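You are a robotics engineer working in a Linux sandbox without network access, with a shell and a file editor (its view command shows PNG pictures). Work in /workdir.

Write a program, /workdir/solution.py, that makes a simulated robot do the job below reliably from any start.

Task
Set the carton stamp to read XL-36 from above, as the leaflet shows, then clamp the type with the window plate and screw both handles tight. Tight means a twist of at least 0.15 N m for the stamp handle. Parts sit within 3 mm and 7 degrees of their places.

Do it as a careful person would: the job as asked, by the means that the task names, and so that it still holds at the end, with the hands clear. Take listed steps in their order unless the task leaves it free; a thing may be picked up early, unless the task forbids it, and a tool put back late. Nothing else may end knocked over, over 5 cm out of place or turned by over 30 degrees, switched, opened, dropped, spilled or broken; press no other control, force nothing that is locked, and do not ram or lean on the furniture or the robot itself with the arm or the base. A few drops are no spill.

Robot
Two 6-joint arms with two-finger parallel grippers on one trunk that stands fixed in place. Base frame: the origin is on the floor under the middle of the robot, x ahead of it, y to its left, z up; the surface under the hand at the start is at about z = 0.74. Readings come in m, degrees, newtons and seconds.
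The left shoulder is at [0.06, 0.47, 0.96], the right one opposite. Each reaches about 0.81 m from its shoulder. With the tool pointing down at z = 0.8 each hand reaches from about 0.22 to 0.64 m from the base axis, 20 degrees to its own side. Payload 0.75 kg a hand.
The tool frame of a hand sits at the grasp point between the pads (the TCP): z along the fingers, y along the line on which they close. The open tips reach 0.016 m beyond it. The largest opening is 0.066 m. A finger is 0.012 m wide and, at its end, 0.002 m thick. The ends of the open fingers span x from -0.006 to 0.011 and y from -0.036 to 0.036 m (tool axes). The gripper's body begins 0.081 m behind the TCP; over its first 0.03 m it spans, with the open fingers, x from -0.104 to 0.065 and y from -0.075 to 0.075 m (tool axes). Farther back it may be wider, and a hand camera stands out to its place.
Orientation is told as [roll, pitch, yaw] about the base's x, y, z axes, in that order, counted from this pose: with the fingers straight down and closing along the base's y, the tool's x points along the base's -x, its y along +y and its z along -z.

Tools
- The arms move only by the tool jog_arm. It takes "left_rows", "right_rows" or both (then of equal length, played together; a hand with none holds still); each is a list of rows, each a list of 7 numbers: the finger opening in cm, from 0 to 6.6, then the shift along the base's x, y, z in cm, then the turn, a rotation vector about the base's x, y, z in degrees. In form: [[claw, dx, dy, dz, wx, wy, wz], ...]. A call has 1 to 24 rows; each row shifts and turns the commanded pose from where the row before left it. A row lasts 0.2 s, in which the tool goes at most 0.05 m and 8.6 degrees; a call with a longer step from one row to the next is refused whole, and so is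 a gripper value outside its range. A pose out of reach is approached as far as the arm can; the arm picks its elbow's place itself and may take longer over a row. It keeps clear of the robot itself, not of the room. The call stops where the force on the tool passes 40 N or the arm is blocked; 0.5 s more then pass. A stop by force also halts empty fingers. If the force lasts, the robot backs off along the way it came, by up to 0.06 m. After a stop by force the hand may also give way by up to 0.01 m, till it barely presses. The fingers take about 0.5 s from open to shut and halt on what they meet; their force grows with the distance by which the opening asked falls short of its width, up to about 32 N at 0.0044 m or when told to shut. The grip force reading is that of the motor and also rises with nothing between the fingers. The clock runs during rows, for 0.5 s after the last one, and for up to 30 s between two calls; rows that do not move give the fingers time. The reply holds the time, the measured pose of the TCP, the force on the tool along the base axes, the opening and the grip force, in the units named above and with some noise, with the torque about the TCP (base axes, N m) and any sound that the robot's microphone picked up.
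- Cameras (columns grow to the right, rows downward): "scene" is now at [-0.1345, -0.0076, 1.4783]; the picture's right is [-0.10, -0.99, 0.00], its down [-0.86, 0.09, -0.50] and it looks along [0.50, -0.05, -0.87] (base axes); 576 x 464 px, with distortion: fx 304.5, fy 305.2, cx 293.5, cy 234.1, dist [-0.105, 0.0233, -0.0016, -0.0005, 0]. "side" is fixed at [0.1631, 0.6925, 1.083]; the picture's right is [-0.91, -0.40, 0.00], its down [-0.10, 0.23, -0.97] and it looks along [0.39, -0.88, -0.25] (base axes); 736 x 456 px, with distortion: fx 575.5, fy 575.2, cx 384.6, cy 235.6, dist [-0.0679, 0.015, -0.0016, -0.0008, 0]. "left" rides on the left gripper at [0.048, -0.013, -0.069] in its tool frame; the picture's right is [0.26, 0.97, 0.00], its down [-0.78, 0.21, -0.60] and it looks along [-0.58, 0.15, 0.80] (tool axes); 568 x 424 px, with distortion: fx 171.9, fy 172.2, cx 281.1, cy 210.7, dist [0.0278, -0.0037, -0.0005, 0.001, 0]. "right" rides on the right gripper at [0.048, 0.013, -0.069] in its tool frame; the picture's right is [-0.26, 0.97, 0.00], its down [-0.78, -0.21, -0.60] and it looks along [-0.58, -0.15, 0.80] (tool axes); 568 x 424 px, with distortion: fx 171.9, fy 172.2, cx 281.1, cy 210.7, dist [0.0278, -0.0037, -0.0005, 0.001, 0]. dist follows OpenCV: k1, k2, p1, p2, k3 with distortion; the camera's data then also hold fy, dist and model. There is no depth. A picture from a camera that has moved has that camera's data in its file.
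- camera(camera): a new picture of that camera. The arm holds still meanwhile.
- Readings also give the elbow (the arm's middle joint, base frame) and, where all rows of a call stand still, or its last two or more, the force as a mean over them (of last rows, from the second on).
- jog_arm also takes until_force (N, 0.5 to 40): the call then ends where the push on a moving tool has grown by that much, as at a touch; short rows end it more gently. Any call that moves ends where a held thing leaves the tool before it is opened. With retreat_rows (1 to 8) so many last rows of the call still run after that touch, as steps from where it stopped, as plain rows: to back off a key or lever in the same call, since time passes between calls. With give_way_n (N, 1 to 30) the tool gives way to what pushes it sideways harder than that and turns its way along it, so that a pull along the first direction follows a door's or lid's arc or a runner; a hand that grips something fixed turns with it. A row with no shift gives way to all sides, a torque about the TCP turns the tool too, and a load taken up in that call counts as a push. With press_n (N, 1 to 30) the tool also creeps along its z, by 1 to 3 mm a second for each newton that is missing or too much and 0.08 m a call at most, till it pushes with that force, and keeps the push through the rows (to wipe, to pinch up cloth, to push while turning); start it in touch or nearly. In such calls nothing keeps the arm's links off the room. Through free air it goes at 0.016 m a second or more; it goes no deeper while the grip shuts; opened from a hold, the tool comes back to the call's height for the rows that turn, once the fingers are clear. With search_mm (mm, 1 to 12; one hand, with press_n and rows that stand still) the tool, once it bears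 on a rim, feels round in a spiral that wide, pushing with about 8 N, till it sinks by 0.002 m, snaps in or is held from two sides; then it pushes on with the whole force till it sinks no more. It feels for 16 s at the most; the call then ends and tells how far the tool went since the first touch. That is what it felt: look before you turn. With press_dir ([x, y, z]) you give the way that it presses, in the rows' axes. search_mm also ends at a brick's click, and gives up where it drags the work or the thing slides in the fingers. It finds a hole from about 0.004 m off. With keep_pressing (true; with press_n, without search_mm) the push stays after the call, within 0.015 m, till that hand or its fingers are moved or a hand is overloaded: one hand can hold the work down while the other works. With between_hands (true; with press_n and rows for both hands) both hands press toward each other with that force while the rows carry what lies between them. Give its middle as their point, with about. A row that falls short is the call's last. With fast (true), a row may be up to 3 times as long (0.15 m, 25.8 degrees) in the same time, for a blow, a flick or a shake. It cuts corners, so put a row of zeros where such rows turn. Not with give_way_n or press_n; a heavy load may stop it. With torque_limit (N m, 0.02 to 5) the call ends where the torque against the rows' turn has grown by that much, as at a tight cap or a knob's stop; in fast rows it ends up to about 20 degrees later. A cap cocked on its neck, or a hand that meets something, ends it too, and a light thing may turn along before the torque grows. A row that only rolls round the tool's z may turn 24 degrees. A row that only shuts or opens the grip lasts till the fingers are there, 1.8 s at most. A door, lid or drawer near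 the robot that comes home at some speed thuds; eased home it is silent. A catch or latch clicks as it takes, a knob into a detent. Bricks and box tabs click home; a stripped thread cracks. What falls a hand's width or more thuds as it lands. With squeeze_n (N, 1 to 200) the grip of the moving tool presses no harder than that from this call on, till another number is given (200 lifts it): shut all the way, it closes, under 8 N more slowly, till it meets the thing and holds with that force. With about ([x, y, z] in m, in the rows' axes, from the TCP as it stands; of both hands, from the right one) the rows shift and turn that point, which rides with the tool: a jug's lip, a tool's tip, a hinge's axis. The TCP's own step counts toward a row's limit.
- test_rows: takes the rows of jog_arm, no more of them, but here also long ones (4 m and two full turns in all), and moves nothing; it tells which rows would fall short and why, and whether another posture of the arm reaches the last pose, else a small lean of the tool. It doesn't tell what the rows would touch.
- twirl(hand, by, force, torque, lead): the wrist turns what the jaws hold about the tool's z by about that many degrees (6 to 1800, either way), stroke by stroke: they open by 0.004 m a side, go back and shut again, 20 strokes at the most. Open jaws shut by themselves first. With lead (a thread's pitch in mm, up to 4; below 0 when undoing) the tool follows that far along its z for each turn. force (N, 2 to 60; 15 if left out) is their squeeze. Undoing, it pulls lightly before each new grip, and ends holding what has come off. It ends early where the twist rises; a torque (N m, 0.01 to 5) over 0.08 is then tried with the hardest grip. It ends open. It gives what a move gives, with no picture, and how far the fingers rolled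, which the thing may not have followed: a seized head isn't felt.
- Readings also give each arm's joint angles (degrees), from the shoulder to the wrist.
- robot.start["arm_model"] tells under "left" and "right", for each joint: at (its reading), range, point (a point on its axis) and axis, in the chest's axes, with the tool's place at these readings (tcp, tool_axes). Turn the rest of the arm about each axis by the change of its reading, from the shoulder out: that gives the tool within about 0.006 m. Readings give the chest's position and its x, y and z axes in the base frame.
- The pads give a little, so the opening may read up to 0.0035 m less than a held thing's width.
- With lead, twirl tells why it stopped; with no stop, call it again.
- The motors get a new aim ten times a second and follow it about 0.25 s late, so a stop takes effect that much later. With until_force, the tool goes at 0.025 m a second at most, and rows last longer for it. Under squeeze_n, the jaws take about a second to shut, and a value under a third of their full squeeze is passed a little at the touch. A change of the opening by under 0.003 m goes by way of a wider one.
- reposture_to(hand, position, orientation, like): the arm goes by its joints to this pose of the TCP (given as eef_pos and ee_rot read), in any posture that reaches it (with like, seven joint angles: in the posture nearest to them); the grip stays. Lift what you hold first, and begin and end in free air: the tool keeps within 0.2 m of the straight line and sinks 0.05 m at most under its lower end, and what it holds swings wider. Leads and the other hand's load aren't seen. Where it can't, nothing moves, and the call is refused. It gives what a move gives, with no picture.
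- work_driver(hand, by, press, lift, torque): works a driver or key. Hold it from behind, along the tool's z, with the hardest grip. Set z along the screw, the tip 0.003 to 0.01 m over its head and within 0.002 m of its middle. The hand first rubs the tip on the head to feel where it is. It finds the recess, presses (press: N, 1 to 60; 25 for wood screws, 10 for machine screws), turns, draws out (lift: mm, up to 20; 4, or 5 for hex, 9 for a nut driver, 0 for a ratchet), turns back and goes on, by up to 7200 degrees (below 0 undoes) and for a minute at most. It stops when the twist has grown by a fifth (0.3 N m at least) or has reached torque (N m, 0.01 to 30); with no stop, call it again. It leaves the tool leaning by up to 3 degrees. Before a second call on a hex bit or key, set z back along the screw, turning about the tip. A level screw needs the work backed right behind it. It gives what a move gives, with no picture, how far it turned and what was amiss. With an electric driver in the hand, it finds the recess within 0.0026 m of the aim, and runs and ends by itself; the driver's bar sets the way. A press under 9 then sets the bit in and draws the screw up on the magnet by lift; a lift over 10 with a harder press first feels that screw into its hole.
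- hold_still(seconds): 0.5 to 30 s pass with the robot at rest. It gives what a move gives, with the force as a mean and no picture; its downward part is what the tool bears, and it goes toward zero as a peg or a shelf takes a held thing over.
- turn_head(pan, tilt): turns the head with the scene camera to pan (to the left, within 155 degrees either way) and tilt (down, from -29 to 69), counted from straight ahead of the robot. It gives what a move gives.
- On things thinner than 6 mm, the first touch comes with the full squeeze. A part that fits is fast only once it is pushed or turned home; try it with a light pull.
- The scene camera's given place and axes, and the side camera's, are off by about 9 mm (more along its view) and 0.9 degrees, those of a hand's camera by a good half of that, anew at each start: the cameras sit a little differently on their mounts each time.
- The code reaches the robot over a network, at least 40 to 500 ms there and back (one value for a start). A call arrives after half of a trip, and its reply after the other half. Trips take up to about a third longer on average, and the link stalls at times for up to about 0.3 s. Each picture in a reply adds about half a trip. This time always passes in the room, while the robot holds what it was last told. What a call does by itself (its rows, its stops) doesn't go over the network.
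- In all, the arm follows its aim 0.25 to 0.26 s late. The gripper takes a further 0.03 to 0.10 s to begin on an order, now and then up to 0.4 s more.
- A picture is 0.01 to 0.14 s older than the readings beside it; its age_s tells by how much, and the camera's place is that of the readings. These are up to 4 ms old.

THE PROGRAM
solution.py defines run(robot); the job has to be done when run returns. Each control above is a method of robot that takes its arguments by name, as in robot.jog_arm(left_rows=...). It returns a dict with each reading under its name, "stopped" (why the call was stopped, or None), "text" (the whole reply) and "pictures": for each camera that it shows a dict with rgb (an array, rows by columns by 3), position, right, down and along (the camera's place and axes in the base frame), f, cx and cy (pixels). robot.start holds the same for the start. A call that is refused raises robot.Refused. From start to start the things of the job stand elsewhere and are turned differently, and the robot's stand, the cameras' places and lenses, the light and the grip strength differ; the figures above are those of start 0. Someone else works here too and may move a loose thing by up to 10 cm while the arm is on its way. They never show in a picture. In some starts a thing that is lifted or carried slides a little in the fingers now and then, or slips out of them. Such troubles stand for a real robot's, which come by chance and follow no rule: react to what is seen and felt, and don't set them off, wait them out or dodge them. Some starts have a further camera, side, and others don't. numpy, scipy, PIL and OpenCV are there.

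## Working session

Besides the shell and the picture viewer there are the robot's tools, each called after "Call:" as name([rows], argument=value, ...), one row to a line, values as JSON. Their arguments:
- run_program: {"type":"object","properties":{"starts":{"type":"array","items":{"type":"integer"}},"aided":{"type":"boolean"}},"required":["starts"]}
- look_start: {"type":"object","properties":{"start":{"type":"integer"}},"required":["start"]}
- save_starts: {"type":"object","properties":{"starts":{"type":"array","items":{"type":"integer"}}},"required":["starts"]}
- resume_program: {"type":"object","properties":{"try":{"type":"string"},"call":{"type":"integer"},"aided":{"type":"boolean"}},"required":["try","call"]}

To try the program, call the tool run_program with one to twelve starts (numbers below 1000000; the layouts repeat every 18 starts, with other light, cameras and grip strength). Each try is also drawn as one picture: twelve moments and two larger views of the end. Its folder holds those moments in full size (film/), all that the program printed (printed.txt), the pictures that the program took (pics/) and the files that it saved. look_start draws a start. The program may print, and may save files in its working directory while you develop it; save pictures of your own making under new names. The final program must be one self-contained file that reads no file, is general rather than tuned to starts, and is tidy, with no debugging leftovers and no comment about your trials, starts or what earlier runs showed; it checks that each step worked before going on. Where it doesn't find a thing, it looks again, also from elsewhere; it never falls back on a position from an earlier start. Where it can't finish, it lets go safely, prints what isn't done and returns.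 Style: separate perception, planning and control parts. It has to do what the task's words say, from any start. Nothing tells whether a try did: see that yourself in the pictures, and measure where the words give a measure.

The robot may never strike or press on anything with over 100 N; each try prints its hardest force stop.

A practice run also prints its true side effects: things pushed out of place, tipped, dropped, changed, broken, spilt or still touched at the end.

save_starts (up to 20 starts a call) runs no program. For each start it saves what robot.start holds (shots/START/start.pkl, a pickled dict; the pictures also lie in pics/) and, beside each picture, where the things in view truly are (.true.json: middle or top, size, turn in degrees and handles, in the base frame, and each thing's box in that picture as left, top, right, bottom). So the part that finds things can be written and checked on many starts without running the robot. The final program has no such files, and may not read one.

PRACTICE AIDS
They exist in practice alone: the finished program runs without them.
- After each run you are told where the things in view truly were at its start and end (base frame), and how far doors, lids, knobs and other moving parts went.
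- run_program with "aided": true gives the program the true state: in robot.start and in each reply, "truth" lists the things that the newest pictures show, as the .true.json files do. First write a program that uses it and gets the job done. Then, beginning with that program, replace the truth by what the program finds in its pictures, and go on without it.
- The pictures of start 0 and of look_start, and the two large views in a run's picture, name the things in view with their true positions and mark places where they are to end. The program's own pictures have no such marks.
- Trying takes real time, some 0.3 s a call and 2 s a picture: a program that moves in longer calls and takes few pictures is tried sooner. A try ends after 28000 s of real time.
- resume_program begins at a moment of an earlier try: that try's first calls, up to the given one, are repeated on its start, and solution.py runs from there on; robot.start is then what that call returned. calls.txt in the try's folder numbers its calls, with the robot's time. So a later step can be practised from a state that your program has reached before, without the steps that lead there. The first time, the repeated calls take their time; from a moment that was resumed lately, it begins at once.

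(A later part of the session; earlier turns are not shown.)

```bash
cd /workdir; cat src/a_base.py src/b_models.py
```

```text
"""Sets the carton stamp to XL-36, lays the window plate on it and screws both handles tight.

Lengths are in metres and angles in radians. Poses are 4x4 matrices, in the board frame unless
said otherwise: its origin lies on the board under the middle of the stamp frame, x points away
from the robot, y to the left and z up.
"""
import itertools
from functools import partial

import cv2
import numpy as np
from scipy.spatial import ConvexHull
from scipy.spatial.transform import Rotation

MM = 1e-3
DEG = np.pi / 180
X, Y, Z = np.eye(3)
NO_POINTS = np.zeros((0, 3))


class Trouble(Exception):
    """An action went wrong; it may be tried again."""


class Lost(Exception):
    """Something cannot be found, although all places have been searched."""


# ======================================================================================
# Geometry
# ======================================================================================

def unit(vectors):
    return vectors / (np.linalg.norm(vectors, axis=-1, keepdims=True) + 1e-12)


def wrap(angle):
    return (angle + np.pi) % (2 * np.pi) - np.pi


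def shift(vector):
    """Pure translation, for one vector or many."""
    vector = np.asarray(vector, float)
    pose = np.tile(np.eye(4), vector.shape[:-1] + (1, 1))
    pose[..., :3, 3] = vector
    return pose


def spin(axis, angle):
    """Pure rotation about a unit axis, for one angle or many."""
    angle = np.asarray(angle, float)[..., None, None]
    cross = np.zeros((4, 4))
    cross[:3, :3] = [[0, -axis[2], axis[1]], [axis[2], 0, -axis[0]], [-axis[1], axis[0], 0]]
    return np.eye(4) + np.sin(angle) * cross + (1 - np.cos(angle)) * (cross @ cross)


def invert(pose):
    result = np.zeros_like(pose)
    result[..., :3, :3] = np.swapaxes(pose[..., :3, :3], -1, -2)
    result[..., :3, 3] = -(result[..., :3, :3] @ pose[..., :3, 3:])[..., 0]
    result[..., 3, 3] = 1
    return result


def turn_of(pose):
    """The rotation of a pose alone."""
    return shift(-pose[:3, 3]) @ pose


def levelled(pose):
    """The pose with its yaw and its place in the plane z = 0 alone."""
    return shift(pose[:3, 3] * (1, 1, 0)) @ spin(Z, np.arctan2(pose[1, 0], pose[0, 0]))


def carry(pose, points):
    """The points, taken along by one pose or by each of many."""
    if pose.ndim == 2:
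        return points @ pose[:3, :3].T + pose[:3, 3]
    return points @ np.swapaxes(pose[..., :3, :3], -1, -2) + pose[..., None, :3, 3]


def nudge(pose, step, pivot=None):
    """The pose, shifted by step[:3] and turned by step[3:] about a pivot or its own origin."""
    pivot = pose[:3, 3] if pivot is None else pivot
    motion = np.eye(4)
    motion[:3, :3] = cv2.Rodrigues(np.array(step[3:], float))[0]
    motion[:3, 3] = pivot + step[:3] - motion[:3, :3] @ pivot
    return motion @ pose


def gap(goal, pose, pivot=None):
    """The step for which nudge() takes the pose to the goal."""
    pivot = pose[:3, 3] if pivot is None else pivot
    motion = goal @ invert(pose)
    return np.r_[carry(motion, pivot) - pivot, Rotation.from_matrix(motion[:3, :3]).as_rotvec()]


def spreads(position, angle):
    """Six spreads from one or three in millimetres and one or three in degrees."""
    return np.r_[np.ones(3) * position * MM, np.ones(3) * angle * DEG]


def box(xs, ys, zs):
    """Corners of a box whose bounds are given in millimetres."""
    return np.array(list(itertools.product(xs, ys, zs)), float) * MM


def post(rings, sides=8):
    """Corners of an upright post with these (radius, height) rings, given in millimetres."""
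    return np.array([(radius * np.cos(angle), radius * np.sin(angle), height) for radius, height in rings
                     for angle in np.arange(sides) * 2 * np.pi / sides]) * MM


def upright(axis):
    """The shortest rotation that points an axis straight up."""
    axis = unit(np.array(axis, float))
    return spin(unit(np.cross(axis, Z) + 1e-6 * X), np.arccos(axis[2]))


def solids_of(pieces):
    """The bounding planes of convex pieces, twelve to a piece."""
    faces = [np.unique(ConvexHull(piece).equations.round(7), axis=0) for piece in pieces]
    return np.array([np.resize(planes, (12, 4)) for planes in faces])


def skin_of(pieces, spacing):
    """Points spread over the faces of convex pieces, one to a cell of the given size."""
    points = list(pieces)
    for piece in pieces:
        for triangle in piece[ConvexHull(piece).simplices]:
            count = int(np.linalg.norm(triangle - np.roll(triangle, 1, 0), axis=1).max() / spacing) + 1
            shares = [(a, b, count - a - b) for a in range(count + 1) for b in range(count + 1 - a)]
            points.append(np.array(shares) / count @ triangle)
    points = np.vstack(points)
    kept = np.unique(np.round(points / spacing), axis=0, return_index=True)[1]
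    return np.unique(np.vstack(list(pieces) + [points[kept]]), axis=0)


def distances(solids, points):
    """A lower bound of each point's distance from each solid; negative inside."""
    heights = points @ solids[..., :3].reshape(-1, 3).T + solids[..., 3].ravel()
    return heights.reshape(points.shape[:-1] + solids.shape[:2]).max(-1)


def screened(solids, eye, points, reach=1.0):
    """Whether a solid lies on the line of sight from the eye to each point."""
    if not len(solids) or not len(points):
        return np.zeros(len(points), bool)
    at_eye = (solids[..., :3] @ eye + solids[..., 3] + 0.3 * MM).astype(np.float32)
    slopes = (points - eye) @ solids[..., :3].reshape(-1, 3).T + 1e-12
    slopes = slopes.astype(np.float32).reshape((len(points),) + solids.shape[:2])
    crossings = -at_eye / slopes
    enter = np.where(slopes < 0, crossings, 0).max(-1)
    leave = np.where(slopes > 0, crossings, reach).min(-1)
    return (enter < np.minimum(leave, reach)).any(-1)


def placed(solids, pose):
    return solids @ invert(pose)
# ======================================================================================
# Models: the arms, the board and the parts
# ======================================================================================

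TABLE_HEIGHT = 0.74
BOARD_THICKNESS = 11 * MM
BOARD_X, BOARD_Y = (-140, 180), (-245, 245)
FRAME_TOP, SLOT_LENGTH = 18 * MM, 94.5 * MM
TYPE_TOP = 32 * MM
PLATE_THICKNESS = 5 * MM
STUD_TOP, STUD_Y = 49 * MM, 70 * MM
THREAD_START, THREAD_PITCH = 43 * MM, 1 * MM
HANDLE_HEIGHT, BULB_HEIGHT, BULB_RADIUS = 49 * MM, 33 * MM, 16 * MM
WIDEST_OPENING = 66 * MM
EMPTY_SOCKETS = [(-65, 205, 20.3), (15, 205, 18), (95, 205, 19), (-65, -140, 12.7), (-65, -205, 22)]
SPARE_TYPES = [(-65, 140, 16.8), (15, 140, 23.4), (95, 140, 25)]


class Chain:
    """One arm's nominal kinematics, from its shoulder to the tool."""

    UPPER = np.array([0.05955, 0, 0.3])
    FOREARM, WRIST = 0.3, 0.19974
    MASSES = [(1, 0.79, (0.043, 0, 0.216)), (2, 0.32, (0, 0, 0.105)), (3, 0.41, (0, 0, 0.252)),
              (4, 0.115, (0, 0, 0.047)), (5, 0.42, (-0.034, 0, 0.095)), (5, 0.17, (0, 0, 0.15))]

    def __init__(self, sign):
        self.sign = sign
        self.axes = [sign * Z, Y, Y, sign * Z, Y, sign * Z]
        self.links = shift([0 * Z, 0 * Z, self.UPPER, 0 * Z, self.FOREARM * Z, 0 * Z])

    def frames(self, joints):
        """The frame of each joint and, last, that of the tool."""
        frames, frame = [], np.eye(4)
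        for link, axis, angle in zip(self.links, self.axes, np.moveaxis(joints, -1, 0)):
            frame = frame @ link @ spin(axis, angle)
            frames.append(frame)
        return frames + [frame @ shift(self.WRIST * Z)]

    def tool(self, joints):
        return self.frames(joints)[-1]

    def joints(self, tool):
        """Joint angles with the elbow up; it is straight where the wrist is out of reach."""
        wrist = tool[..., :3, 3] - self.WRIST * tool[..., :3, 2]
        upper, crook = np.linalg.norm(self.UPPER), np.arctan2(self.UPPER[0], self.UPPER[2])
        cosine = ((wrist ** 2).sum(-1) - upper ** 2 - self.FOREARM ** 2) / (2 * upper * self.FOREARM)
        bend = np.arccos(np.clip(cosine, -1, 1))
        waist = np.arctan2(wrist[..., 1], wrist[..., 0])
        lean = (np.arctan2(np.hypot(wrist[..., 0], wrist[..., 1]), wrist[..., 2])
                - np.arctan2(self.FOREARM * np.sin(bend), upper + self.FOREARM * np.cos(bend)))
        rest = spin(Y, -lean - bend) @ spin(Z, -waist) @ tool
        return np.stack([self.sign * waist, lean - crook, bend + crook,
                         self.sign * np.arctan2(rest[..., 1, 2], rest[..., 0, 2]),
                         np.arccos(np.clip(rest[..., 2, 2], -1, 1)),
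                         self.sign * np.arctan2(rest[..., 2, 1], -rest[..., 2, 0])], -1)

    def jacobian(self, joints, point, base=np.eye(4)):
        """How each joint shifts a point of the tool and turns the tool."""
        frames = base @ np.array(self.frames(joints))
        axes = np.array([frame[:3, :3] @ axis for frame, axis in zip(frames, self.axes)])
        return np.c_[np.cross(axes, carry(frames[-1], point) - frames[:6, :3, 3]), axes].T

    def loads(self, joints):
        """The torque of the arm's own weight on each joint."""
        frames = self.frames(joints)
        torques = np.zeros(np.shape(joints))
        for link, mass, centre in self.MASSES:
            place = frames[link][..., :3, :3] @ np.array(centre) + frames[link][..., :3, 3]
            for joint in range(link + 1):
                axis = frames[joint][..., :3, :3] @ self.axes[joint]
                lever = place - frames[joint][..., :3, 3]
                torques[..., joint] -= 9.81 * mass * (axis[..., 0] * lever[..., 1]
                                                      - axis[..., 1] * lever[..., 0])
        return torques


class Outline:
    """Points on the edges of a thing, with the step to the next one and the brighter side."""

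    def __init__(self, points, steps, brighter=None):
        self.points, self.steps = points, steps
        self.brighter = np.zeros_like(points) if brighter is None else brighter

    @classmethod
    def along(cls, segments, spacing, brighter=None):
        points, steps, owners = [], [], []
        for index, (start, end) in enumerate(np.array(segments, float)):
            count = max(1, round(np.linalg.norm(end - start) / spacing))
            points.extend(start + np.outer(np.arange(count) + 0.5, end - start) / count)
            steps.extend([(end - start) / count] * count)
            owners.extend([index] * count)
        return cls(np.array(points), np.array(steps),
                   None if brighter is None else np.array(brighter)[owners])

    def __getitem__(self, chosen):
        return Outline(self.points[chosen], self.steps[chosen], self.brighter[chosen])

    def carried(self, pose):
        return Outline(carry(pose, self.points), self.steps @ pose[:3, :3].T, self.brighter @ pose[:3, :3].T)

    def __add__(self, other):
        return Outline(np.vstack([self.points, other.points]), np.vstack([self.steps, other.steps]),
                       np.vstack([self.brighter, other.brighter]))


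def ring(xs, ys, z):
    """The four sides of a level rectangle, given in millimetres."""
    corners = box(xs, ys, [z])[[0, 1, 3, 2]]
    return list(zip(corners, np.roll(corners, 1, axis=0)))


def uprights(xs, ys, zs):
    return list(box(xs, ys, zs).reshape(4, 2, 3))


def walls(outer_x, outer_y, inner_x, inner_y, zs):
    """The four boxes that make a rectangular rim."""
    return [box((outer_x[0], inner_x[0]), outer_y, zs), box((inner_x[1], outer_x[1]), outer_y, zs),
            box(outer_x, (outer_y[0], inner_y[0]), zs), box(outer_x, (inner_y[1], outer_y[1]), zs)]


def both(half, middle=0):
    return middle - half, middle + half


class Hand:
    """The shape of a hand in its tool frame."""

    SECTIONS = [((-1.5, 9.5), (0, 2.6), 15.5), ((-16, 17.5), (0, 19.5), -25),
                ((-25, 28), (0, 31), -48), ((-20, 22), (0, 31), -78)]
    TIP = np.array([4, 0, 15.5]) * MM

    def __init__(self, sign):
        sections = [box(xs, ys, [z]) for xs, ys, z in self.SECTIONS]
        self.finger = [np.vstack(pair) for pair in zip(sections, sections[1:])]
        body = [box(both(18), both(75), (-92, -81)), box(both(32), both(75), (-103, -92)),
                box((30, 68), both(14, 13 * sign), (-100, -68)),
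                box((-115, -30), both(24), (-137, -95)), box((-35, 30), both(35), (-230, -100))]
        finger = np.vstack([skin_of(self.finger[:1], 5 * MM), skin_of(self.finger[1:], 10 * MM)])
        body = skin_of(body, 16 * MM)
        self._skin = np.vstack([finger, finger * (1, -1, 1), body])
        self._sides = np.outer(np.repeat([0.5, -0.5, 0], [len(finger), len(finger), len(body)]), Y)
        self.margins = np.interp(self._skin[:, 2], [-0.08, -0.02, 0.01], [7 * MM, 2 * MM, 0])
        self.extremes = ConvexHull(self._skin[:, ::2]).vertices

    def skin(self, opening):
        return self._skin + opening * self._sides

    def in_sight(self, opening):
        """The pieces that the hand's own camera sees: the fingers and their rail."""
        pieces = [piece + opening / 2 * Y for piece in self.finger]
        return pieces + [piece * (1, -1, 1) for piece in pieces] + [box((-40, -5), both(80), (-100, -75))]


class Fingertips:
    """The edges of the empty fingers that a hand's camera sees against the background."""

    solids = ()

    def __init__(self, opening):
        far, near, outer, far_root, outer_root = np.array(
            [(-1.1, 0, 15.5), (9.3, 0, 15.5), (8.4, 2.6, 15.5), (-13.3, 3.3, -18),
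             (15.6, 16.6, -18)]) * MM + opening / 2 * Y
        segments = np.array([(far, near), (near, outer), (far, far_root), (outer, outer_root)])
        brighter = np.array([Z, Z, -X - Y, X + Y])
        mirror = (1, -1, 1)
        self.edges = Outline.along(np.vstack([segments, segments * mirror]), 1.2 * MM,
                                   np.vstack([brighter, brighter * mirror]))

    def outline(self, eye):
        return self.edges


def rim_edges(sides, outside, spacing):
    """The outline of a rectangle round the origin, brighter outside it (1), inside (-1) or either (0)."""
    return Outline.along(sides, spacing, [outside * unit((start + end) * (1, 1, 0)) for start, end in sides])


class Frame:
    """The blue frame of the stamp, with its slot and its two studs. It stands loose on the board."""

    OUTER, SLOT = (both(27), both(90)), (both(10.5), both(47.2))

    def __init__(self):
        self.pieces = (walls(*self.OUTER, *self.SLOT, (0, 18))
                       + [post([(3.2, 18), (3.2, 49)]) + y * Y for y in both(STUD_Y)])
        self.solids = self.bulk = solids_of(self.pieces)
        self.mouth = box(*self.SLOT, [18])
        self.edges = (rim_edges(ring(*self.OUTER, 18), 0, 3 * MM) + rim_edges(ring(*self.OUTER, 0), 1, 3 * MM)
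                      + rim_edges(ring(*self.SLOT, 18), 1, 3 * MM)
                      + rim_edges(uprights(*self.OUTER, (0, 18)), 0, 3 * MM))

    def outline(self, eye):
        return self.edges

    @classmethod
    def covers(cls, points, with_slot=True):
        """Whether each point, given in the frame's own axes, is over it."""
        outer, slot = ((abs(points[..., :2]) < np.array(sides)[:, 1] * MM).all(-1) for sides in (cls.OUTER, cls.SLOT))
        return outer if with_slot else outer & ~slot


class Board:
    """The board with everything that is fixed to it."""

    def __init__(self):
        rests = [((85, 155), both(5, y)) for y in (-17, -123)]
        rims = [(both(15, x), both(width / 2 + 5, y), both(11, x), both(width / 2 + 1, y))
                for x, y, width in EMPTY_SOCKETS + SPARE_TYPES]
        spares = [box(both(half, x), both(width / 2, y), zs)
                  for x, y, width in SPARE_TYPES for half, zs in ((10, (0, 18)), (16, (18, 32)))]
        sides = [np.vstack([side, np.array(side) - BOARD_THICKNESS * Z]) for side in ring(BOARD_X, BOARD_Y, 0)]
        leaflet = np.vstack([box((192, 420), both(255), [-11]), box((322, 420), both(255), [270])])
        self.rests = [box(*rest, (0, 10)) for rest in rests]
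        self.lookalikes = spares + [leaflet]
        self.wooden = sides + [box(*rim[:2], (0, 8.3)) for rim in rims] + self.rests
        self.solids = self.bulk = solids_of([box(BOARD_X, BOARD_Y, (-30, 0))] + self.rests + spares
                                            + [piece for rim in rims for piece in walls(*rim, (0, 8.3))])
        self.surroundings = solids_of([leaflet, box(both(900), both(900), (-90, -11))])
        wooden = ([side for rest in rests for side in ring(*rest, 10)]
                  + [side for rim in rims for side in ring(*rim[2:], 8.3) + ring(*rim[:2], 8.3)])
        self.edges = Outline.along(wooden, 5 * MM) + rim_edges(ring(BOARD_X, BOARD_Y, 0), -1, 5 * MM)

    def outline(self, eye):
        return self.edges

    @staticmethod
    def covers(points, margin=0.0):
        x, y = points[..., 0], points[..., 1]
        return ((x > BOARD_X[0] * MM - margin) & (x < BOARD_X[1] * MM + margin)
                & (abs(y) < BOARD_Y[1] * MM + margin))

    @staticmethod
    def near(points):
        """Whether each point is over the part of the table on which loose things may lie."""
        return (points[..., 0] > -0.33) & (points[..., 0] < 0.26) & (abs(points[..., 1]) < 0.55)

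    @classmethod
    def ground(cls, points):
        """The height of the board or of the table under each point."""
        return np.where(cls.covers(points), 0.0, -BOARD_THICKNESS)


class Landmarks:
    """The board together with the frame in a given pose on it."""

    def __init__(self, frame):
        self.frame = frame
        self.solids = np.concatenate([BOARD.solids, placed(FRAME.solids, frame)])
        self.edges = BOARD.edges + FRAME.edges.carried(frame)

    def outline(self, eye):
        return self.edges

    def support(self, points):
        """The height of the ground, the frame or the plate's rests under each point."""
        heights = np.where(FRAME.covers(carry(invert(self.frame), points)), FRAME_TOP, BOARD.ground(points))
        for rest in BOARD.rests:
            over = ((points[..., :2] > rest[0, :2]) & (points[..., :2] < rest[-1, :2])).all(-1)
            heights = np.where(over, rest[-1, 2], heights)
        return heights

    def colour_chart(self):
        """Points on and round the board, and how warm the colour at each of them is."""
        around = np.mgrid[-0.2:0.19:0.014, -0.31:0.31:0.014, 0:1].reshape(3, -1).T
        around = around[(abs(carry(invert(self.frame), around)[:, :2]) > (0.045, 0.11)).any(1)]
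        close = np.mgrid[-0.045:0.046:0.006, -0.108:0.11:0.006, 0.017:1].reshape(3, -1).T
        return (np.vstack([around, carry(self.frame, close)]),
                np.r_[BOARD.covers(around), np.where(FRAME.covers(close, with_slot=False), -2.0, 1.0)])


class Shape:
    """A kind of loose part, in its own frame: z is up and 0 at its foot when it is in its place.

    Its grips are (closing axis, point between the pads, width, how far the fingertips pass it).
    """

    strokes = ()

    def __init__(self, name, colour, pieces, ups, grips, turns):
        self.name, self.colour, self.pieces, self.grips, self.turns = name, colour, pieces, grips, turns
        self.corners = np.vstack(pieces)
        self.centre = (self.corners.min(0) + self.corners.max(0)) / 2
        self.solids = self.bulk = solids_of([piece[::len(piece) // 16 or 1] for piece in pieces])
        self.skin = skin_of(pieces, 6 * MM)
        self.rests = [self.resting(upright(up), np.zeros(3)) for up in ups]
        self.yaws = [np.arange(0, 360 / len(turns) if up is Z else 360, 12) * DEG for up in ups]

    def resting(self, turn, spot):
        """The pose with this turn that has its middle over the spot and its lowest point level with it."""
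        middle, lowest = carry(turn, self.centre), carry(turn, self.corners)[:, 2].min()
        return shift(spot - (middle[0], middle[1], lowest)) @ turn


class Type(Shape):
    """A T-shaped type with a white sign on its head; it reads along x."""

    STROKE = 3.6 * MM

    def __init__(self, name, width, strokes, turns=(0,)):
        xs = both(width / 2)
        head, stem, rubber = box(xs, both(16), (18, 32)), box(xs, both(10), (2, 18)), box(xs, both(8.7), (0, 2))
        aslant = [(0, side * np.sin(68 * DEG), np.cos(68 * DEG)) for side in (1, -1)]
        super().__init__(name, "dark", [head, stem, rubber], [Z, X, -X, *aslant, -Z],
                         [(Y, 23.5 * MM * Z, 32 * MM, 1 * MM), (X, 21 * MM * Z, width * MM, 4 * MM),
                          (Z, 16 * MM * Z, 32 * MM, 2 * MM)], turns)
        self.width, self.seen_pieces = width * MM, [head, stem]
        self.strokes = [np.c_[np.reshape(stroke, (-1, 2)) * MM, np.full(len(stroke) // 2, TYPE_TOP)]
                        for stroke in strokes]
        half = [(10, 2), (10, 18), (16, 18), (16, 32)]
        self.edges, self.faces = prism_edges(xs, half + [(-y, z) for y, z in half[::-1]], 1.2 * MM)
        self.sign = self._sign_outline()

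    def _sign_outline(self):
        middle = Outline.along([pair for stroke in self.strokes for pair in zip(stroke, stroke[1:])], 0.4 * MM)
        ends = np.array([stroke[end] for stroke in self.strokes for end in (0, -1)])
        across = unit(np.cross(middle.steps[1::3], Z))
        fan = spin(Z, np.arange(10) * 36 * DEG)[:, :3, 0]
        outward = np.vstack([across, -across, np.tile(fan, (len(ends), 1))])
        points = np.vstack([middle.points[1::3]] * 2 + [np.repeat(ends, 10, 0)]) + outward * self.STROKE / 2
        room = np.linalg.norm(points[:, None] - middle.points, axis=-1).min(1)
        return Outline(points, 1.2 * MM * np.cross(outward, Z), -outward)[room > 0.47 * self.STROKE]

    def outline(self, eye):
        edges = silhouette(self.edges, self.faces, eye)
        return edges + self.sign if unit(eye - TYPE_TOP * Z)[2] > 0.2 else edges


class Handle(Shape):
    """A pear-shaped wooden knob with a threaded hole in its foot."""

    PROFILE = [(10.5, 0), (10.8, 10), (16, 26.5), (16, 39.5), (13, 45.5), (6, 49)]

    def __init__(self):
        pieces = [post(rings, 16) for rings in zip(self.PROFILE, self.PROFILE[1:])]
        super().__init__("handle", "orange", pieces, [Z, (np.sin(78 * DEG), 0, np.cos(78 * DEG)), X],
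                         [(Y, BULB_HEIGHT * Z, 2 * BULB_RADIUS, 8 * MM)], np.arange(24) * 15 * DEG)
        self.seen_pieces = pieces
        self.solids = solids_of([post([(0.93 * radius, height) for radius, height in self.PROFILE[first:first + 2]])
                                 for first in range(4)])
        corners = np.array([(0, 0)] + self.PROFILE + [(0, 49)]) * MM
        normals = unit(np.diff(corners, axis=0)[:, ::-1] * (1, -1))
        rows = [(start + share * (end - start), normal)
                for start, end, normal in zip(corners[1:-2], corners[2:], normals[1:])
                for share in np.arange(0.75 * MM, np.linalg.norm(end - start), 1.5 * MM) / np.linalg.norm(end - start)]
        self.flanks = np.array(rows)
        self.creases = np.array(list(zip(corners[1:-1], normals, normals[1:])))

    def outline(self, eye):
        def turned(profile, angles):
            return np.stack([profile[..., 0] * np.cos(angles), profile[..., 0] * np.sin(angles),
                             profile[..., 1] + 0 * angles], -1)

        angles = np.arange(48)[:, None] * 7.5 * DEG
        points, below, above = (turned(self.creases[:, part], angles).reshape(-1, 3) for part in range(3))
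        creases = silhouette(Outline(points, np.cross(Z, points) * 7.5 * DEG), np.stack([below, above], 1), eye)
        places, normals = self.flanks[:, 0], self.flanks[:, 1]
        cosine = (((places - (0, eye[2])) * normals).sum(1) / (normals[:, 0] * np.hypot(*eye[:2]) + 1e-9))
        places, normals, half = places[abs(cosine) < 1], normals[abs(cosine) < 1], np.arccos(cosine[abs(cosine) < 1])
        angles = np.arctan2(eye[1], eye[0]) + np.array([half, -half])
        flanks = [turned(part, angles).reshape(-1, 3) for part in (places, normals[:, ::-1] * (-1.5 * MM, 1.5 * MM))]
        return creases + Outline(*flanks)


class Plate(Shape):
    """The window plate, with a hole for a stud at either end."""

    def __init__(self):
        outer, window = (both(21), both(85)), (both(11.8), both(47.15))
        grips = [(Y, np.array([0, end * 66.1, height]) * MM, 37.8 * MM, 2.5 * MM)
                 for end in (1, -1) for height in (2.5, 5)]
        grips += [(X, np.array([0, y, 5]) * MM, 42 * MM, 2.5 * MM) for y in (-40, 0, 40)]
        super().__init__("plate", "grey", walls(*outer, *window, (0, 5)), [Z], grips, (0, np.pi))
        self.seen_pieces = self.pieces
        holes = [post([(3.7, 5)], 12) + y * Y for y in both(STUD_Y)]
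        self.edges = Outline.along([side for rim in (outer, window) for z in (0, 5) for side in ring(*rim, z)]
                                   + [side for hole in holes for side in zip(hole, np.roll(hole, 1, 0))], 2 * MM)

    def outline(self, eye):
        return self.edges


def prism_edges(xs, profile, spacing):
    """The edges of a prism along x, and the normals of the two faces at each of their points.

    Its profile is a counterclockwise list of (y, z); all measures are in millimetres.
    """
    ends = [np.array([(x, y, z) for y, z in profile]) * MM for x in xs]
    normals = unit(np.cross(np.roll(ends[0], -1, 0) - ends[0], X))
    sides = list(zip(*ends)) + [side for end in ends for side in zip(end, np.roll(end, -1, 0))]
    faces = list(zip(normals, np.roll(normals, 1, 0))) + [(normal, cap) for cap in (-X, X) for normal in normals]
    counts = [len(Outline.along([side], spacing).points) for side in sides]
    return Outline.along(sides, spacing), np.repeat(faces, counts, 0)


def silhouette(edges, faces, eye):
    """Those edges at which one face is turned to the eye and the other away."""
    return edges[np.einsum("pfi,pi->pf", faces, eye - edges.points).prod(1) < 0]


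ROOM = solids_of([box((-400, 175), both(900), (600, 830))]
                 + [box((0, 1200), both(100, y), (600, 1600)) for y in both(740)])
BOARD, FRAME, PLATE, HANDLE = Board(), Frame(), Plate(), Handle()
TYPES = [
    Type("X", 22, [(-7, 8, 7, -8), (-7, -8, 7, 8)], (0, np.pi)),
    Type("L", 18, [(-4.1, 8.1, -4.1, -7.9, 5, -7.9)]),
    Type("-", 12.7, [(-1.8, 0, 1.8, 0)], (0, np.pi)),
    Type("3", 18.9, [(-4.7, 5.4, -2.9, 7.3, 0, 8.1, 2.9, 7.3, 4.6, 4.8, 4, 2, 1.9, 0.5, -0.3, 0.2),
                     (-0.3, 0.2, 2.5, -0.2, 4.7, -2, 5.1, -4.5, 3.5, -7.1, 0, -8.1, -3.3, -7.2, -5.2, -5.2)]),
    Type("6", 20.3, [(3.9, 7.9, 1, 8, -2.4, 6.8, -5, 3.5, -6.2, -1, -6.1, -4, -4, -7, 0, -8, 4, -7, 6.2, -3.5,
                      5.2, 0, 2, 1.9, -1.5, 2, -4.7, 0.3, -6.1, -2.5)]),
]
SPARES = [
    Type("2", 16.8, [(-4.2, 4.2, -2.8, 7, 0, 8, 2.8, 7, 4.1, 3.8, 2.8, 0.2, -4.2, -8, 4.3, -8)]),
    Type("4", 23.4, [(3.8, -8.1, 3.8, 8.1, -7.5, -3.2, 7.5, -3.2)]),
    Type("M", 25, [(-8.7, -8, -8.7, 8, 0, -2.2, 8.7, 8, 8.7, -8)]),
]
```

```bash
cd /workdir; cat src/c_vision.py
```

```text
# ======================================================================================
# Perception: pictures, outline fitting and the calibration of the arms
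# ======================================================================================

def sample(image, pixels):
    """The image at fractional pixels."""
    flat = pixels.reshape(-1, 2).astype(np.float32)
    grid = np.resize(flat, (len(flat) // 512 + 1, 512, 2))
    values = cv2.remap(image, grid, None, cv2.INTER_LINEAR, borderMode=cv2.BORDER_REPLICATE)
    return values.reshape((-1,) + image.shape[2:])[:len(flat)].reshape(
        pixels.shape[:-1] + image.shape[2:])


def correlation(a, b):
    a, b = a - a.mean(), b - b.mean()
    return float((a * b).sum() / (np.sqrt((a * a).sum() * (b * b).sum()) + 1e-9))


class View:
    """A picture together with the lens and the pose of its camera."""

    def __init__(self, picture):
        self.image = np.asarray(picture["rgb"], np.float32)
        self.size = np.array(self.image.shape[1::-1])
        self.focal = np.array([picture["f"], picture.get("fy", picture["f"])])
        self.centre = np.array([picture["cx"], picture["cy"]])
        self.distortion = np.array(picture.get("dist", np.zeros(5)), float)
        left, _, right = np.linalg.svd(np.array([picture[key] for key in ("right", "down", "along")]))
        self.stated = shift(picture["position"])
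        self.stated[:3, :3] = (left @ right).T
        self.pose = self.stated
        self.free = np.ones(self.image.shape[:2], np.uint8)
        self.grey = self.image.mean(-1) + 5
        red, blue = self.image[..., 0], self.image[..., 2]
        self.warmth = cv2.GaussianBlur((red - blue) / (self.image.sum(-1) + 30), (0, 0), 1)

    @property
    def eye(self):
        return self.pose[:3, 3]

    def local(self, points):
        return (points - self.eye) @ self.pose[:3, :3]

    def lens(self, local):
        """Pixels of points given in the camera's frame."""
        depth = np.maximum(local[..., 2], 1e-3)
        x, y = local[..., 0] / depth, local[..., 1] / depth
        k1, k2, p1, p2, k3 = self.distortion
        square = np.minimum(x * x + y * y, 5.0)
        stretch = 1 + square * (k1 + square * (k2 + square * k3))
        return np.stack([x * stretch + 2 * p1 * x * y + p2 * (square + 2 * x * x),
                         y * stretch + 2 * p2 * x * y + p1 * (square + 2 * y * y)],
                        -1) * self.focal + self.centre

    def project(self, points):
        return self.lens(self.local(points))

    def shows(self, points, past_fingers=True):
        """Whether each point lies in the picture and, if asked, clear of the fingers."""
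        local = self.local(points)
        pixels = self.lens(local)
        inside = (local[..., 2] > 0.01) & ((pixels > 3) & (pixels < self.size - 4)).all(-1)
        index = np.clip(pixels + 0.5, 0, self.size - 1).astype(int)
        return inside & (self.free[index[..., 1], index[..., 0]] > 0) if past_fingers else inside

    def on_level(self, pixels, height):
        """Where the lines of sight through the pixels meet a level plane."""
        matrix = np.array([[self.focal[0], 0, self.centre[0]], [0, self.focal[1], self.centre[1]],
                           [0, 0, 1]])
        flat = cv2.undistortPoints(np.array(pixels, float, order="C").reshape(-1, 1, 2), matrix, self.distortion)
        rays = np.c_[flat[:, 0], np.ones(len(flat))] @ self.pose[:3, :3].T
        return self.eye + rays * ((height - self.eye[2]) / np.minimum(rays[:, 2:], -1e-3))

    def paint(self, mask, piece, rim):
        """Clears the mask where a convex piece, given in the camera's frame, is seen."""
        if (piece[:, 2] > 0).any():
            corners = cv2.convexHull(np.clip(self.lens(piece), -4000, 4000).round().astype(np.int32))
            cv2.fillConvexPoly(mask, corners, 0)
            cv2.polylines(mask, [corners], True, 0, 2 * rim + 1)

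    def cover(self, pieces):
        """Marks the pixels of the fingers, given in the camera's frame, as not free."""
        for piece in pieces:
            self.paint(self.free, piece, 2)

    def find_edges(self, points, steps, brighter, reach):
        """Looks across an expected outline for edges; gives their pixels, normals and weights."""
        pixels = self.project(points)
        along = self.project(points + steps / 2) - self.project(points - steps / 2)
        spacing = np.linalg.norm(along, axis=1)
        along = unit(along)
        normals = along[:, ::-1] * (-1, 1)
        polarity = np.sign(((self.project(points + brighter * 1e-4) - pixels) * normals).sum(1))
        offsets = np.arange(-reach - 1, reach + 1.01, 0.5)
        profiles = sample(self.image, pixels[:, None, None] + normals[:, None, None] * offsets[:, None, None]
                          + along[:, None, None] * np.array([[-0.8], [0], [0.8]])).mean(2)
        change = profiles[:, 2:] - profiles[:, :-2]
        contrast = np.where(polarity[:, None] == 0, np.linalg.norm(change, axis=-1),
                            change.sum(-1) * polarity[:, None] / np.sqrt(3))
        before, middle, after = contrast[:, :-2], contrast[:, 1:-1], contrast[:, 2:]
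        offsets = offsets[2:-2]
        merit = (np.clip(middle, 0, 60) * ((middle > before) & (middle >= after))
                 * np.exp(-0.5 * (offsets / (0.8 * reach)) ** 2))
        best = np.arange(len(points)), merit.argmax(1)
        bend = np.minimum(before[best] - 2 * middle[best] + after[best], -1e-6)
        found = offsets[best[1]] + np.clip(0.25 * (before[best] - after[best]) / bend, -0.5, 0.5)
        strength = np.clip((middle[best] - 4) / 20, 0, 1) * (merit[best] > 0)
        return pixels + normals * found[:, None], normals, strength, np.minimum(spacing / 3, 1)


class Fit:
    """A shape's pose, refined until its outline lies on the edges of some pictures.

    It is held to the likeliest pose, or else to its first one, by the spreads at the pivot.
    """

    PIXEL_NOISE = 0.6

    def __init__(self, shape, pose, views, spread, reaches, screens=(), pivot=None, likeliest=None):
        self.pose, self.start = pose, pose if likeliest is None else likeliest
        self.pivot = pose[:3, 3].copy() if pivot is None else pivot
        self.stiffness = np.diag(spread ** -2.0) if np.ndim(spread) == 1 else np.linalg.inv(spread)
        self.information = np.zeros((6, 6))
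        self.matched = self.expected = self.share = 0.0
        for reach in reaches:
            matches = [self._match(shape, view, reach, screens) for view in views]
            matches = [match for match in matches if match]
            if not matches:
                return
            for _ in range(3):
                self._improve(matches, reach)

    def _match(self, shape, view, reach, screens):
        eye = carry(invert(self.pose), view.eye)
        outline = shape.outline(eye)
        outline = outline[view.shows(carry(self.pose, outline.points))]
        outline = outline[~screened(shape.solids, eye, outline.points)]
        outline = outline[~screened(screens, view.eye, carry(self.pose, outline.points))]
        if len(outline.points) < 6:
            return None
        rotation = self.pose[:3, :3].T
        return (view, outline.points) + view.find_edges(
            carry(self.pose, outline.points), outline.steps @ rotation, outline.brighter @ rotation, reach)

    def _improve(self, matches, reach):
        information, pull = np.zeros((6, 6)), np.zeros(6)
        self.matched = self.expected = 0.0
        for view, points, edges, normals, strength, density in matches:
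            points = carry(self.pose, points)
            local = view.local(points)
            misses = ((view.lens(local) - edges) * normals).sum(1)
            slope = normals * view.focal / local[:, 2:]
            slope = np.c_[slope, -(slope * local[:, :2]).sum(1) / local[:, 2]] @ view.pose[:3, :3].T
            slope = np.c_[slope, np.cross(points - self.pivot, slope)]
            weights = strength * density / (1 + (misses / (0.3 * reach)) ** 2) ** 2 / self.PIXEL_NOISE ** 2
            information += slope.T @ (slope * weights[:, None])
            pull += slope.T @ (weights * misses)
            self.matched += density[(abs(misses) < 0.8) & (strength > 0.2)].sum()
            self.expected += density.sum()
        pull += self.stiffness @ gap(self.pose, self.start, self.pivot)
        self.pose = nudge(self.pose, -np.linalg.solve(information + self.stiffness, pull), self.pivot)
        self.information, self.share = information, self.matched / self.expected


def align_by_colour(view, landmarks, doubt, count):
    """Poses, within the doubt round that of a view, that put the board's colours into place."""
    points, warmth = landmarks.colour_chart()
    start, root, draws = view.pose, np.linalg.cholesky(doubt), np.random.default_rng(0)

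    def disagreement(step):
        view.pose = nudge(start, root @ step)
        seen = view.shows(points)
        if seen.sum() < 50:
            return 1
        return 0.002 * step @ step - correlation(sample(view.warmth, view.project(points[seen])), warmth[seen])

    best = np.zeros((count, 6))
    for width in (1.3, 0.5, 0.2):
        steps = np.vstack([best, np.repeat(best, 300 // count, 0) + width * draws.normal(size=(300, 6))])
        best = np.array(sorted(steps, key=disagreement)[:count])
    view.pose = start
    return [nudge(start, root @ step) for step in best]


def spot_frame(view, xs, ys, height):
    """The level pose, within these bounds and at this height, that fits the frame's blue best."""
    cell = 3 * MM
    grid = np.moveaxis(np.mgrid[slice(*xs, cell), slice(*ys, cell), height + FRAME_TOP:1][..., 0], 0, -1)
    shown = view.shows(grid)
    plan = sample(view.warmth, view.project(grid))
    plan = np.where(shown, plan, plan[shown].mean() if shown.any() else 0).astype(np.float32)
    patch = np.moveaxis(np.mgrid[-36:37, -36:37, 0:1][..., 0], 0, -1) * cell
    finds = []
    for yaw in np.arange(-75, 76, 3) * DEG:
        blue = FRAME.covers(carry(spin(Z, -yaw), patch), with_slot=False)
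        scores = cv2.matchTemplate(plan, -blue.astype(np.float32), cv2.TM_CCOEFF)
        row, column = np.unravel_index(scores.argmax(), scores.shape)
        finds.append((scores.max() / blue.sum(), yaw, tuple(grid[row + 36, column + 36])))
    _, yaw, middle = max(finds)
    return shift(middle - FRAME_TOP * Z) @ spin(Z, yaw)


def find_board(view):
    """The board's pose in the base frame, from a view that shows all of it; or None."""
    height = TABLE_HEIGHT + BOARD_THICKNESS
    guess = spot_frame(view, (0.15, 0.8), both(0.55), height)
    fit = Fit(Landmarks(np.eye(4)), guess, [view], spreads(15, (1, 1, 3)), (4, 3, 2, 1.5))
    if fit.share < 0.3 or fit.matched < 50:
        return None
    middle = view.on_level(view.project(fit.pose[:3, 3]), height)[0]
    return shift(middle) @ turn_of(levelled(fit.pose))


class Calibration:
    """Where a hand and its camera truly are, given what the arm's joints read.

    Its errors are the zeros of the six joints, the pose of the shoulder and that of the camera
    on the hand. They are fitted to all camera poses that pictures of the board have given.
    """

    DOUBT = np.r_[np.array([1, 1, 1, 4, 4, 4]) * DEG, spreads((20, 20, 8), (0.6, 0.6, 1.5)), spreads(7, 0.5)]
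    SCATTER = spreads(0.2, 0.04)

    def __init__(self, chain, shoulder, mount):
        self.chain, self.nominal_shoulder, self.nominal_mount = chain, shoulder, mount
        self.sightings, self.seen_mount = [], None
        self.covariance = np.diag(self.DOUBT ** 2)
        self._adopt(np.zeros(18))

    def _adopt(self, errors):
        self.errors, self.zeros = errors, errors[:6]
        self.shoulder = nudge(self.nominal_shoulder, errors[6:12])
        self.mount = nudge(self.nominal_mount, errors[12:])

    def tool(self, joints):
        return self.shoulder @ self.chain.tool(joints + self.zeros)

    def joints(self, tool):
        return self.chain.joints(invert(self.shoulder) @ tool) - self.zeros

    def jacobian(self, joints, point):
        return self.chain.jacobian(joints + self.zeros, point, self.shoulder)

    def _camera(self, joints):
        """The camera's pose and how it changes with each error."""
        tool = self.tool(joints)
        camera = tool @ self.mount
        slope = np.zeros((6, 18))
        slope[:, :6] = self.jacobian(joints, self.mount[:3, 3])
        slope[:, 6:12] = np.eye(6)
        slope[:3, 9:12] = np.cross(np.eye(3), camera[:3, 3] - self.shoulder[:3, 3]).T
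        slope[:3, 12:15] = slope[3:, 15:] = tool[:3, :3]
        return camera, slope

    def _refit(self):
        for _ in range(2):
            information = np.diag(self.DOUBT ** -2.0)
            pull = -information @ self.errors
            for joints, seen, weight in self.sightings:
                camera, slope = self._camera(joints)
                miss = gap(seen, camera)
                weight = weight / (1 + miss @ weight @ miss / 60) if len(self.sightings) > 3 else weight
                information += slope.T @ weight @ slope
                pull += slope.T @ weight @ miss
            if self.seen_mount:
                seen, weight = self.seen_mount
                information[12:, 12:] += weight
                pull[12:] += weight @ gap(seen, self.mount)
            self.covariance = np.linalg.inv(information)
            self._adopt(self.errors + self.covariance @ pull)

    def learn_mount(self, views, opening):
        """Finds the camera's pose on the hand from the edges of the empty fingers."""
        fingers, contrast = Fingertips(opening), 0
        edges, shifts = fingers.edges[::3], np.mgrid[-17:18, -17:18, -17:18].reshape(3, -1).T * MM
        for view in views:
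            view.pose = self.nominal_mount
            outside, inside = (sample(view.grey, view.project(edges.points + side * edges.brighter + shifts[:, None]))
                               for side in both(-0.8 * MM))
            contrast += np.clip(np.log(outside / inside), -0.2, 0.7).sum(1)
        fit = Fit(fingers, shift(shifts[contrast.argmax()]), views, spreads(7, 0.5), (3, 2, 1.5), (),
                  views[0].eye, np.eye(4))
        if fit.share > 0.7:
            self.seen_mount = invert(fit.pose) @ self.nominal_mount, blurred(fit.information, spreads(0.3, 0.3))
            self._refit()
        return self.seen_mount is not None

    def forget(self, joints):
        """Drops what was learnt from the picture taken in this posture."""
        self.sightings = [sighting for sighting in self.sightings if sighting[0] is not joints]
        self._refit()

    def _expect(self, view, joints):
        """Gives a view the pose that the joints tell; returns the doubt about it."""
        view.pose, slope = self._camera(joints)
        return 2 * slope @ self.covariance @ slope.T + np.diag(spreads(1, 0.2) ** 2)

    def glance(self, view, joints, screens):
        """Gives a hand camera's view a pose that does not rest on where the frame is."""
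        fit = Fit(BOARD, np.eye(4), [view], self._expect(view, joints) / 4, (3, 2, 1.5), screens, view.eye)
        if fit.share > 0.5:
            view.pose = invert(fit.pose) @ view.pose

    def locate(self, view, joints, landmarks, screens):
        """Gives a hand camera's view its true pose and learns from it; tells if that worked."""
        doubt = self._expect(view, joints)
        camera = view.pose
        fit = Fit(landmarks, np.eye(4), [view], doubt, (3, 3, 2, 1.5), screens, view.eye)
        if len(self.sightings) < 3 or (fit.share < 0.65 and fit.expected > 200):
            doubt = doubt + np.diag(spreads(4, 1) ** 2)
            fit = max([fit] + [Fit(landmarks, camera @ invert(guess), [view], 2 * doubt, (6, 4, 3, 3, 2, 1.5),
                                   screens, view.eye, np.eye(4))
                               for guess in [camera] + align_by_colour(view, landmarks, doubt, 10)],
                      key=lambda fit: fit.matched)
        if fit.share < 0.55 or fit.matched < (25 if len(self.sightings) > 2 else 120):
            return False
        view.pose = invert(fit.pose) @ camera
        self.sightings.append((joints, view.pose, blurred(fit.information, self.SCATTER)))
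        self._refit()
        return True


def blurred(information, scatter):
    """The information that is left when an independent scatter is added."""
    return information @ np.linalg.inv(np.eye(6) + np.diag(scatter ** 2) @ information)
```

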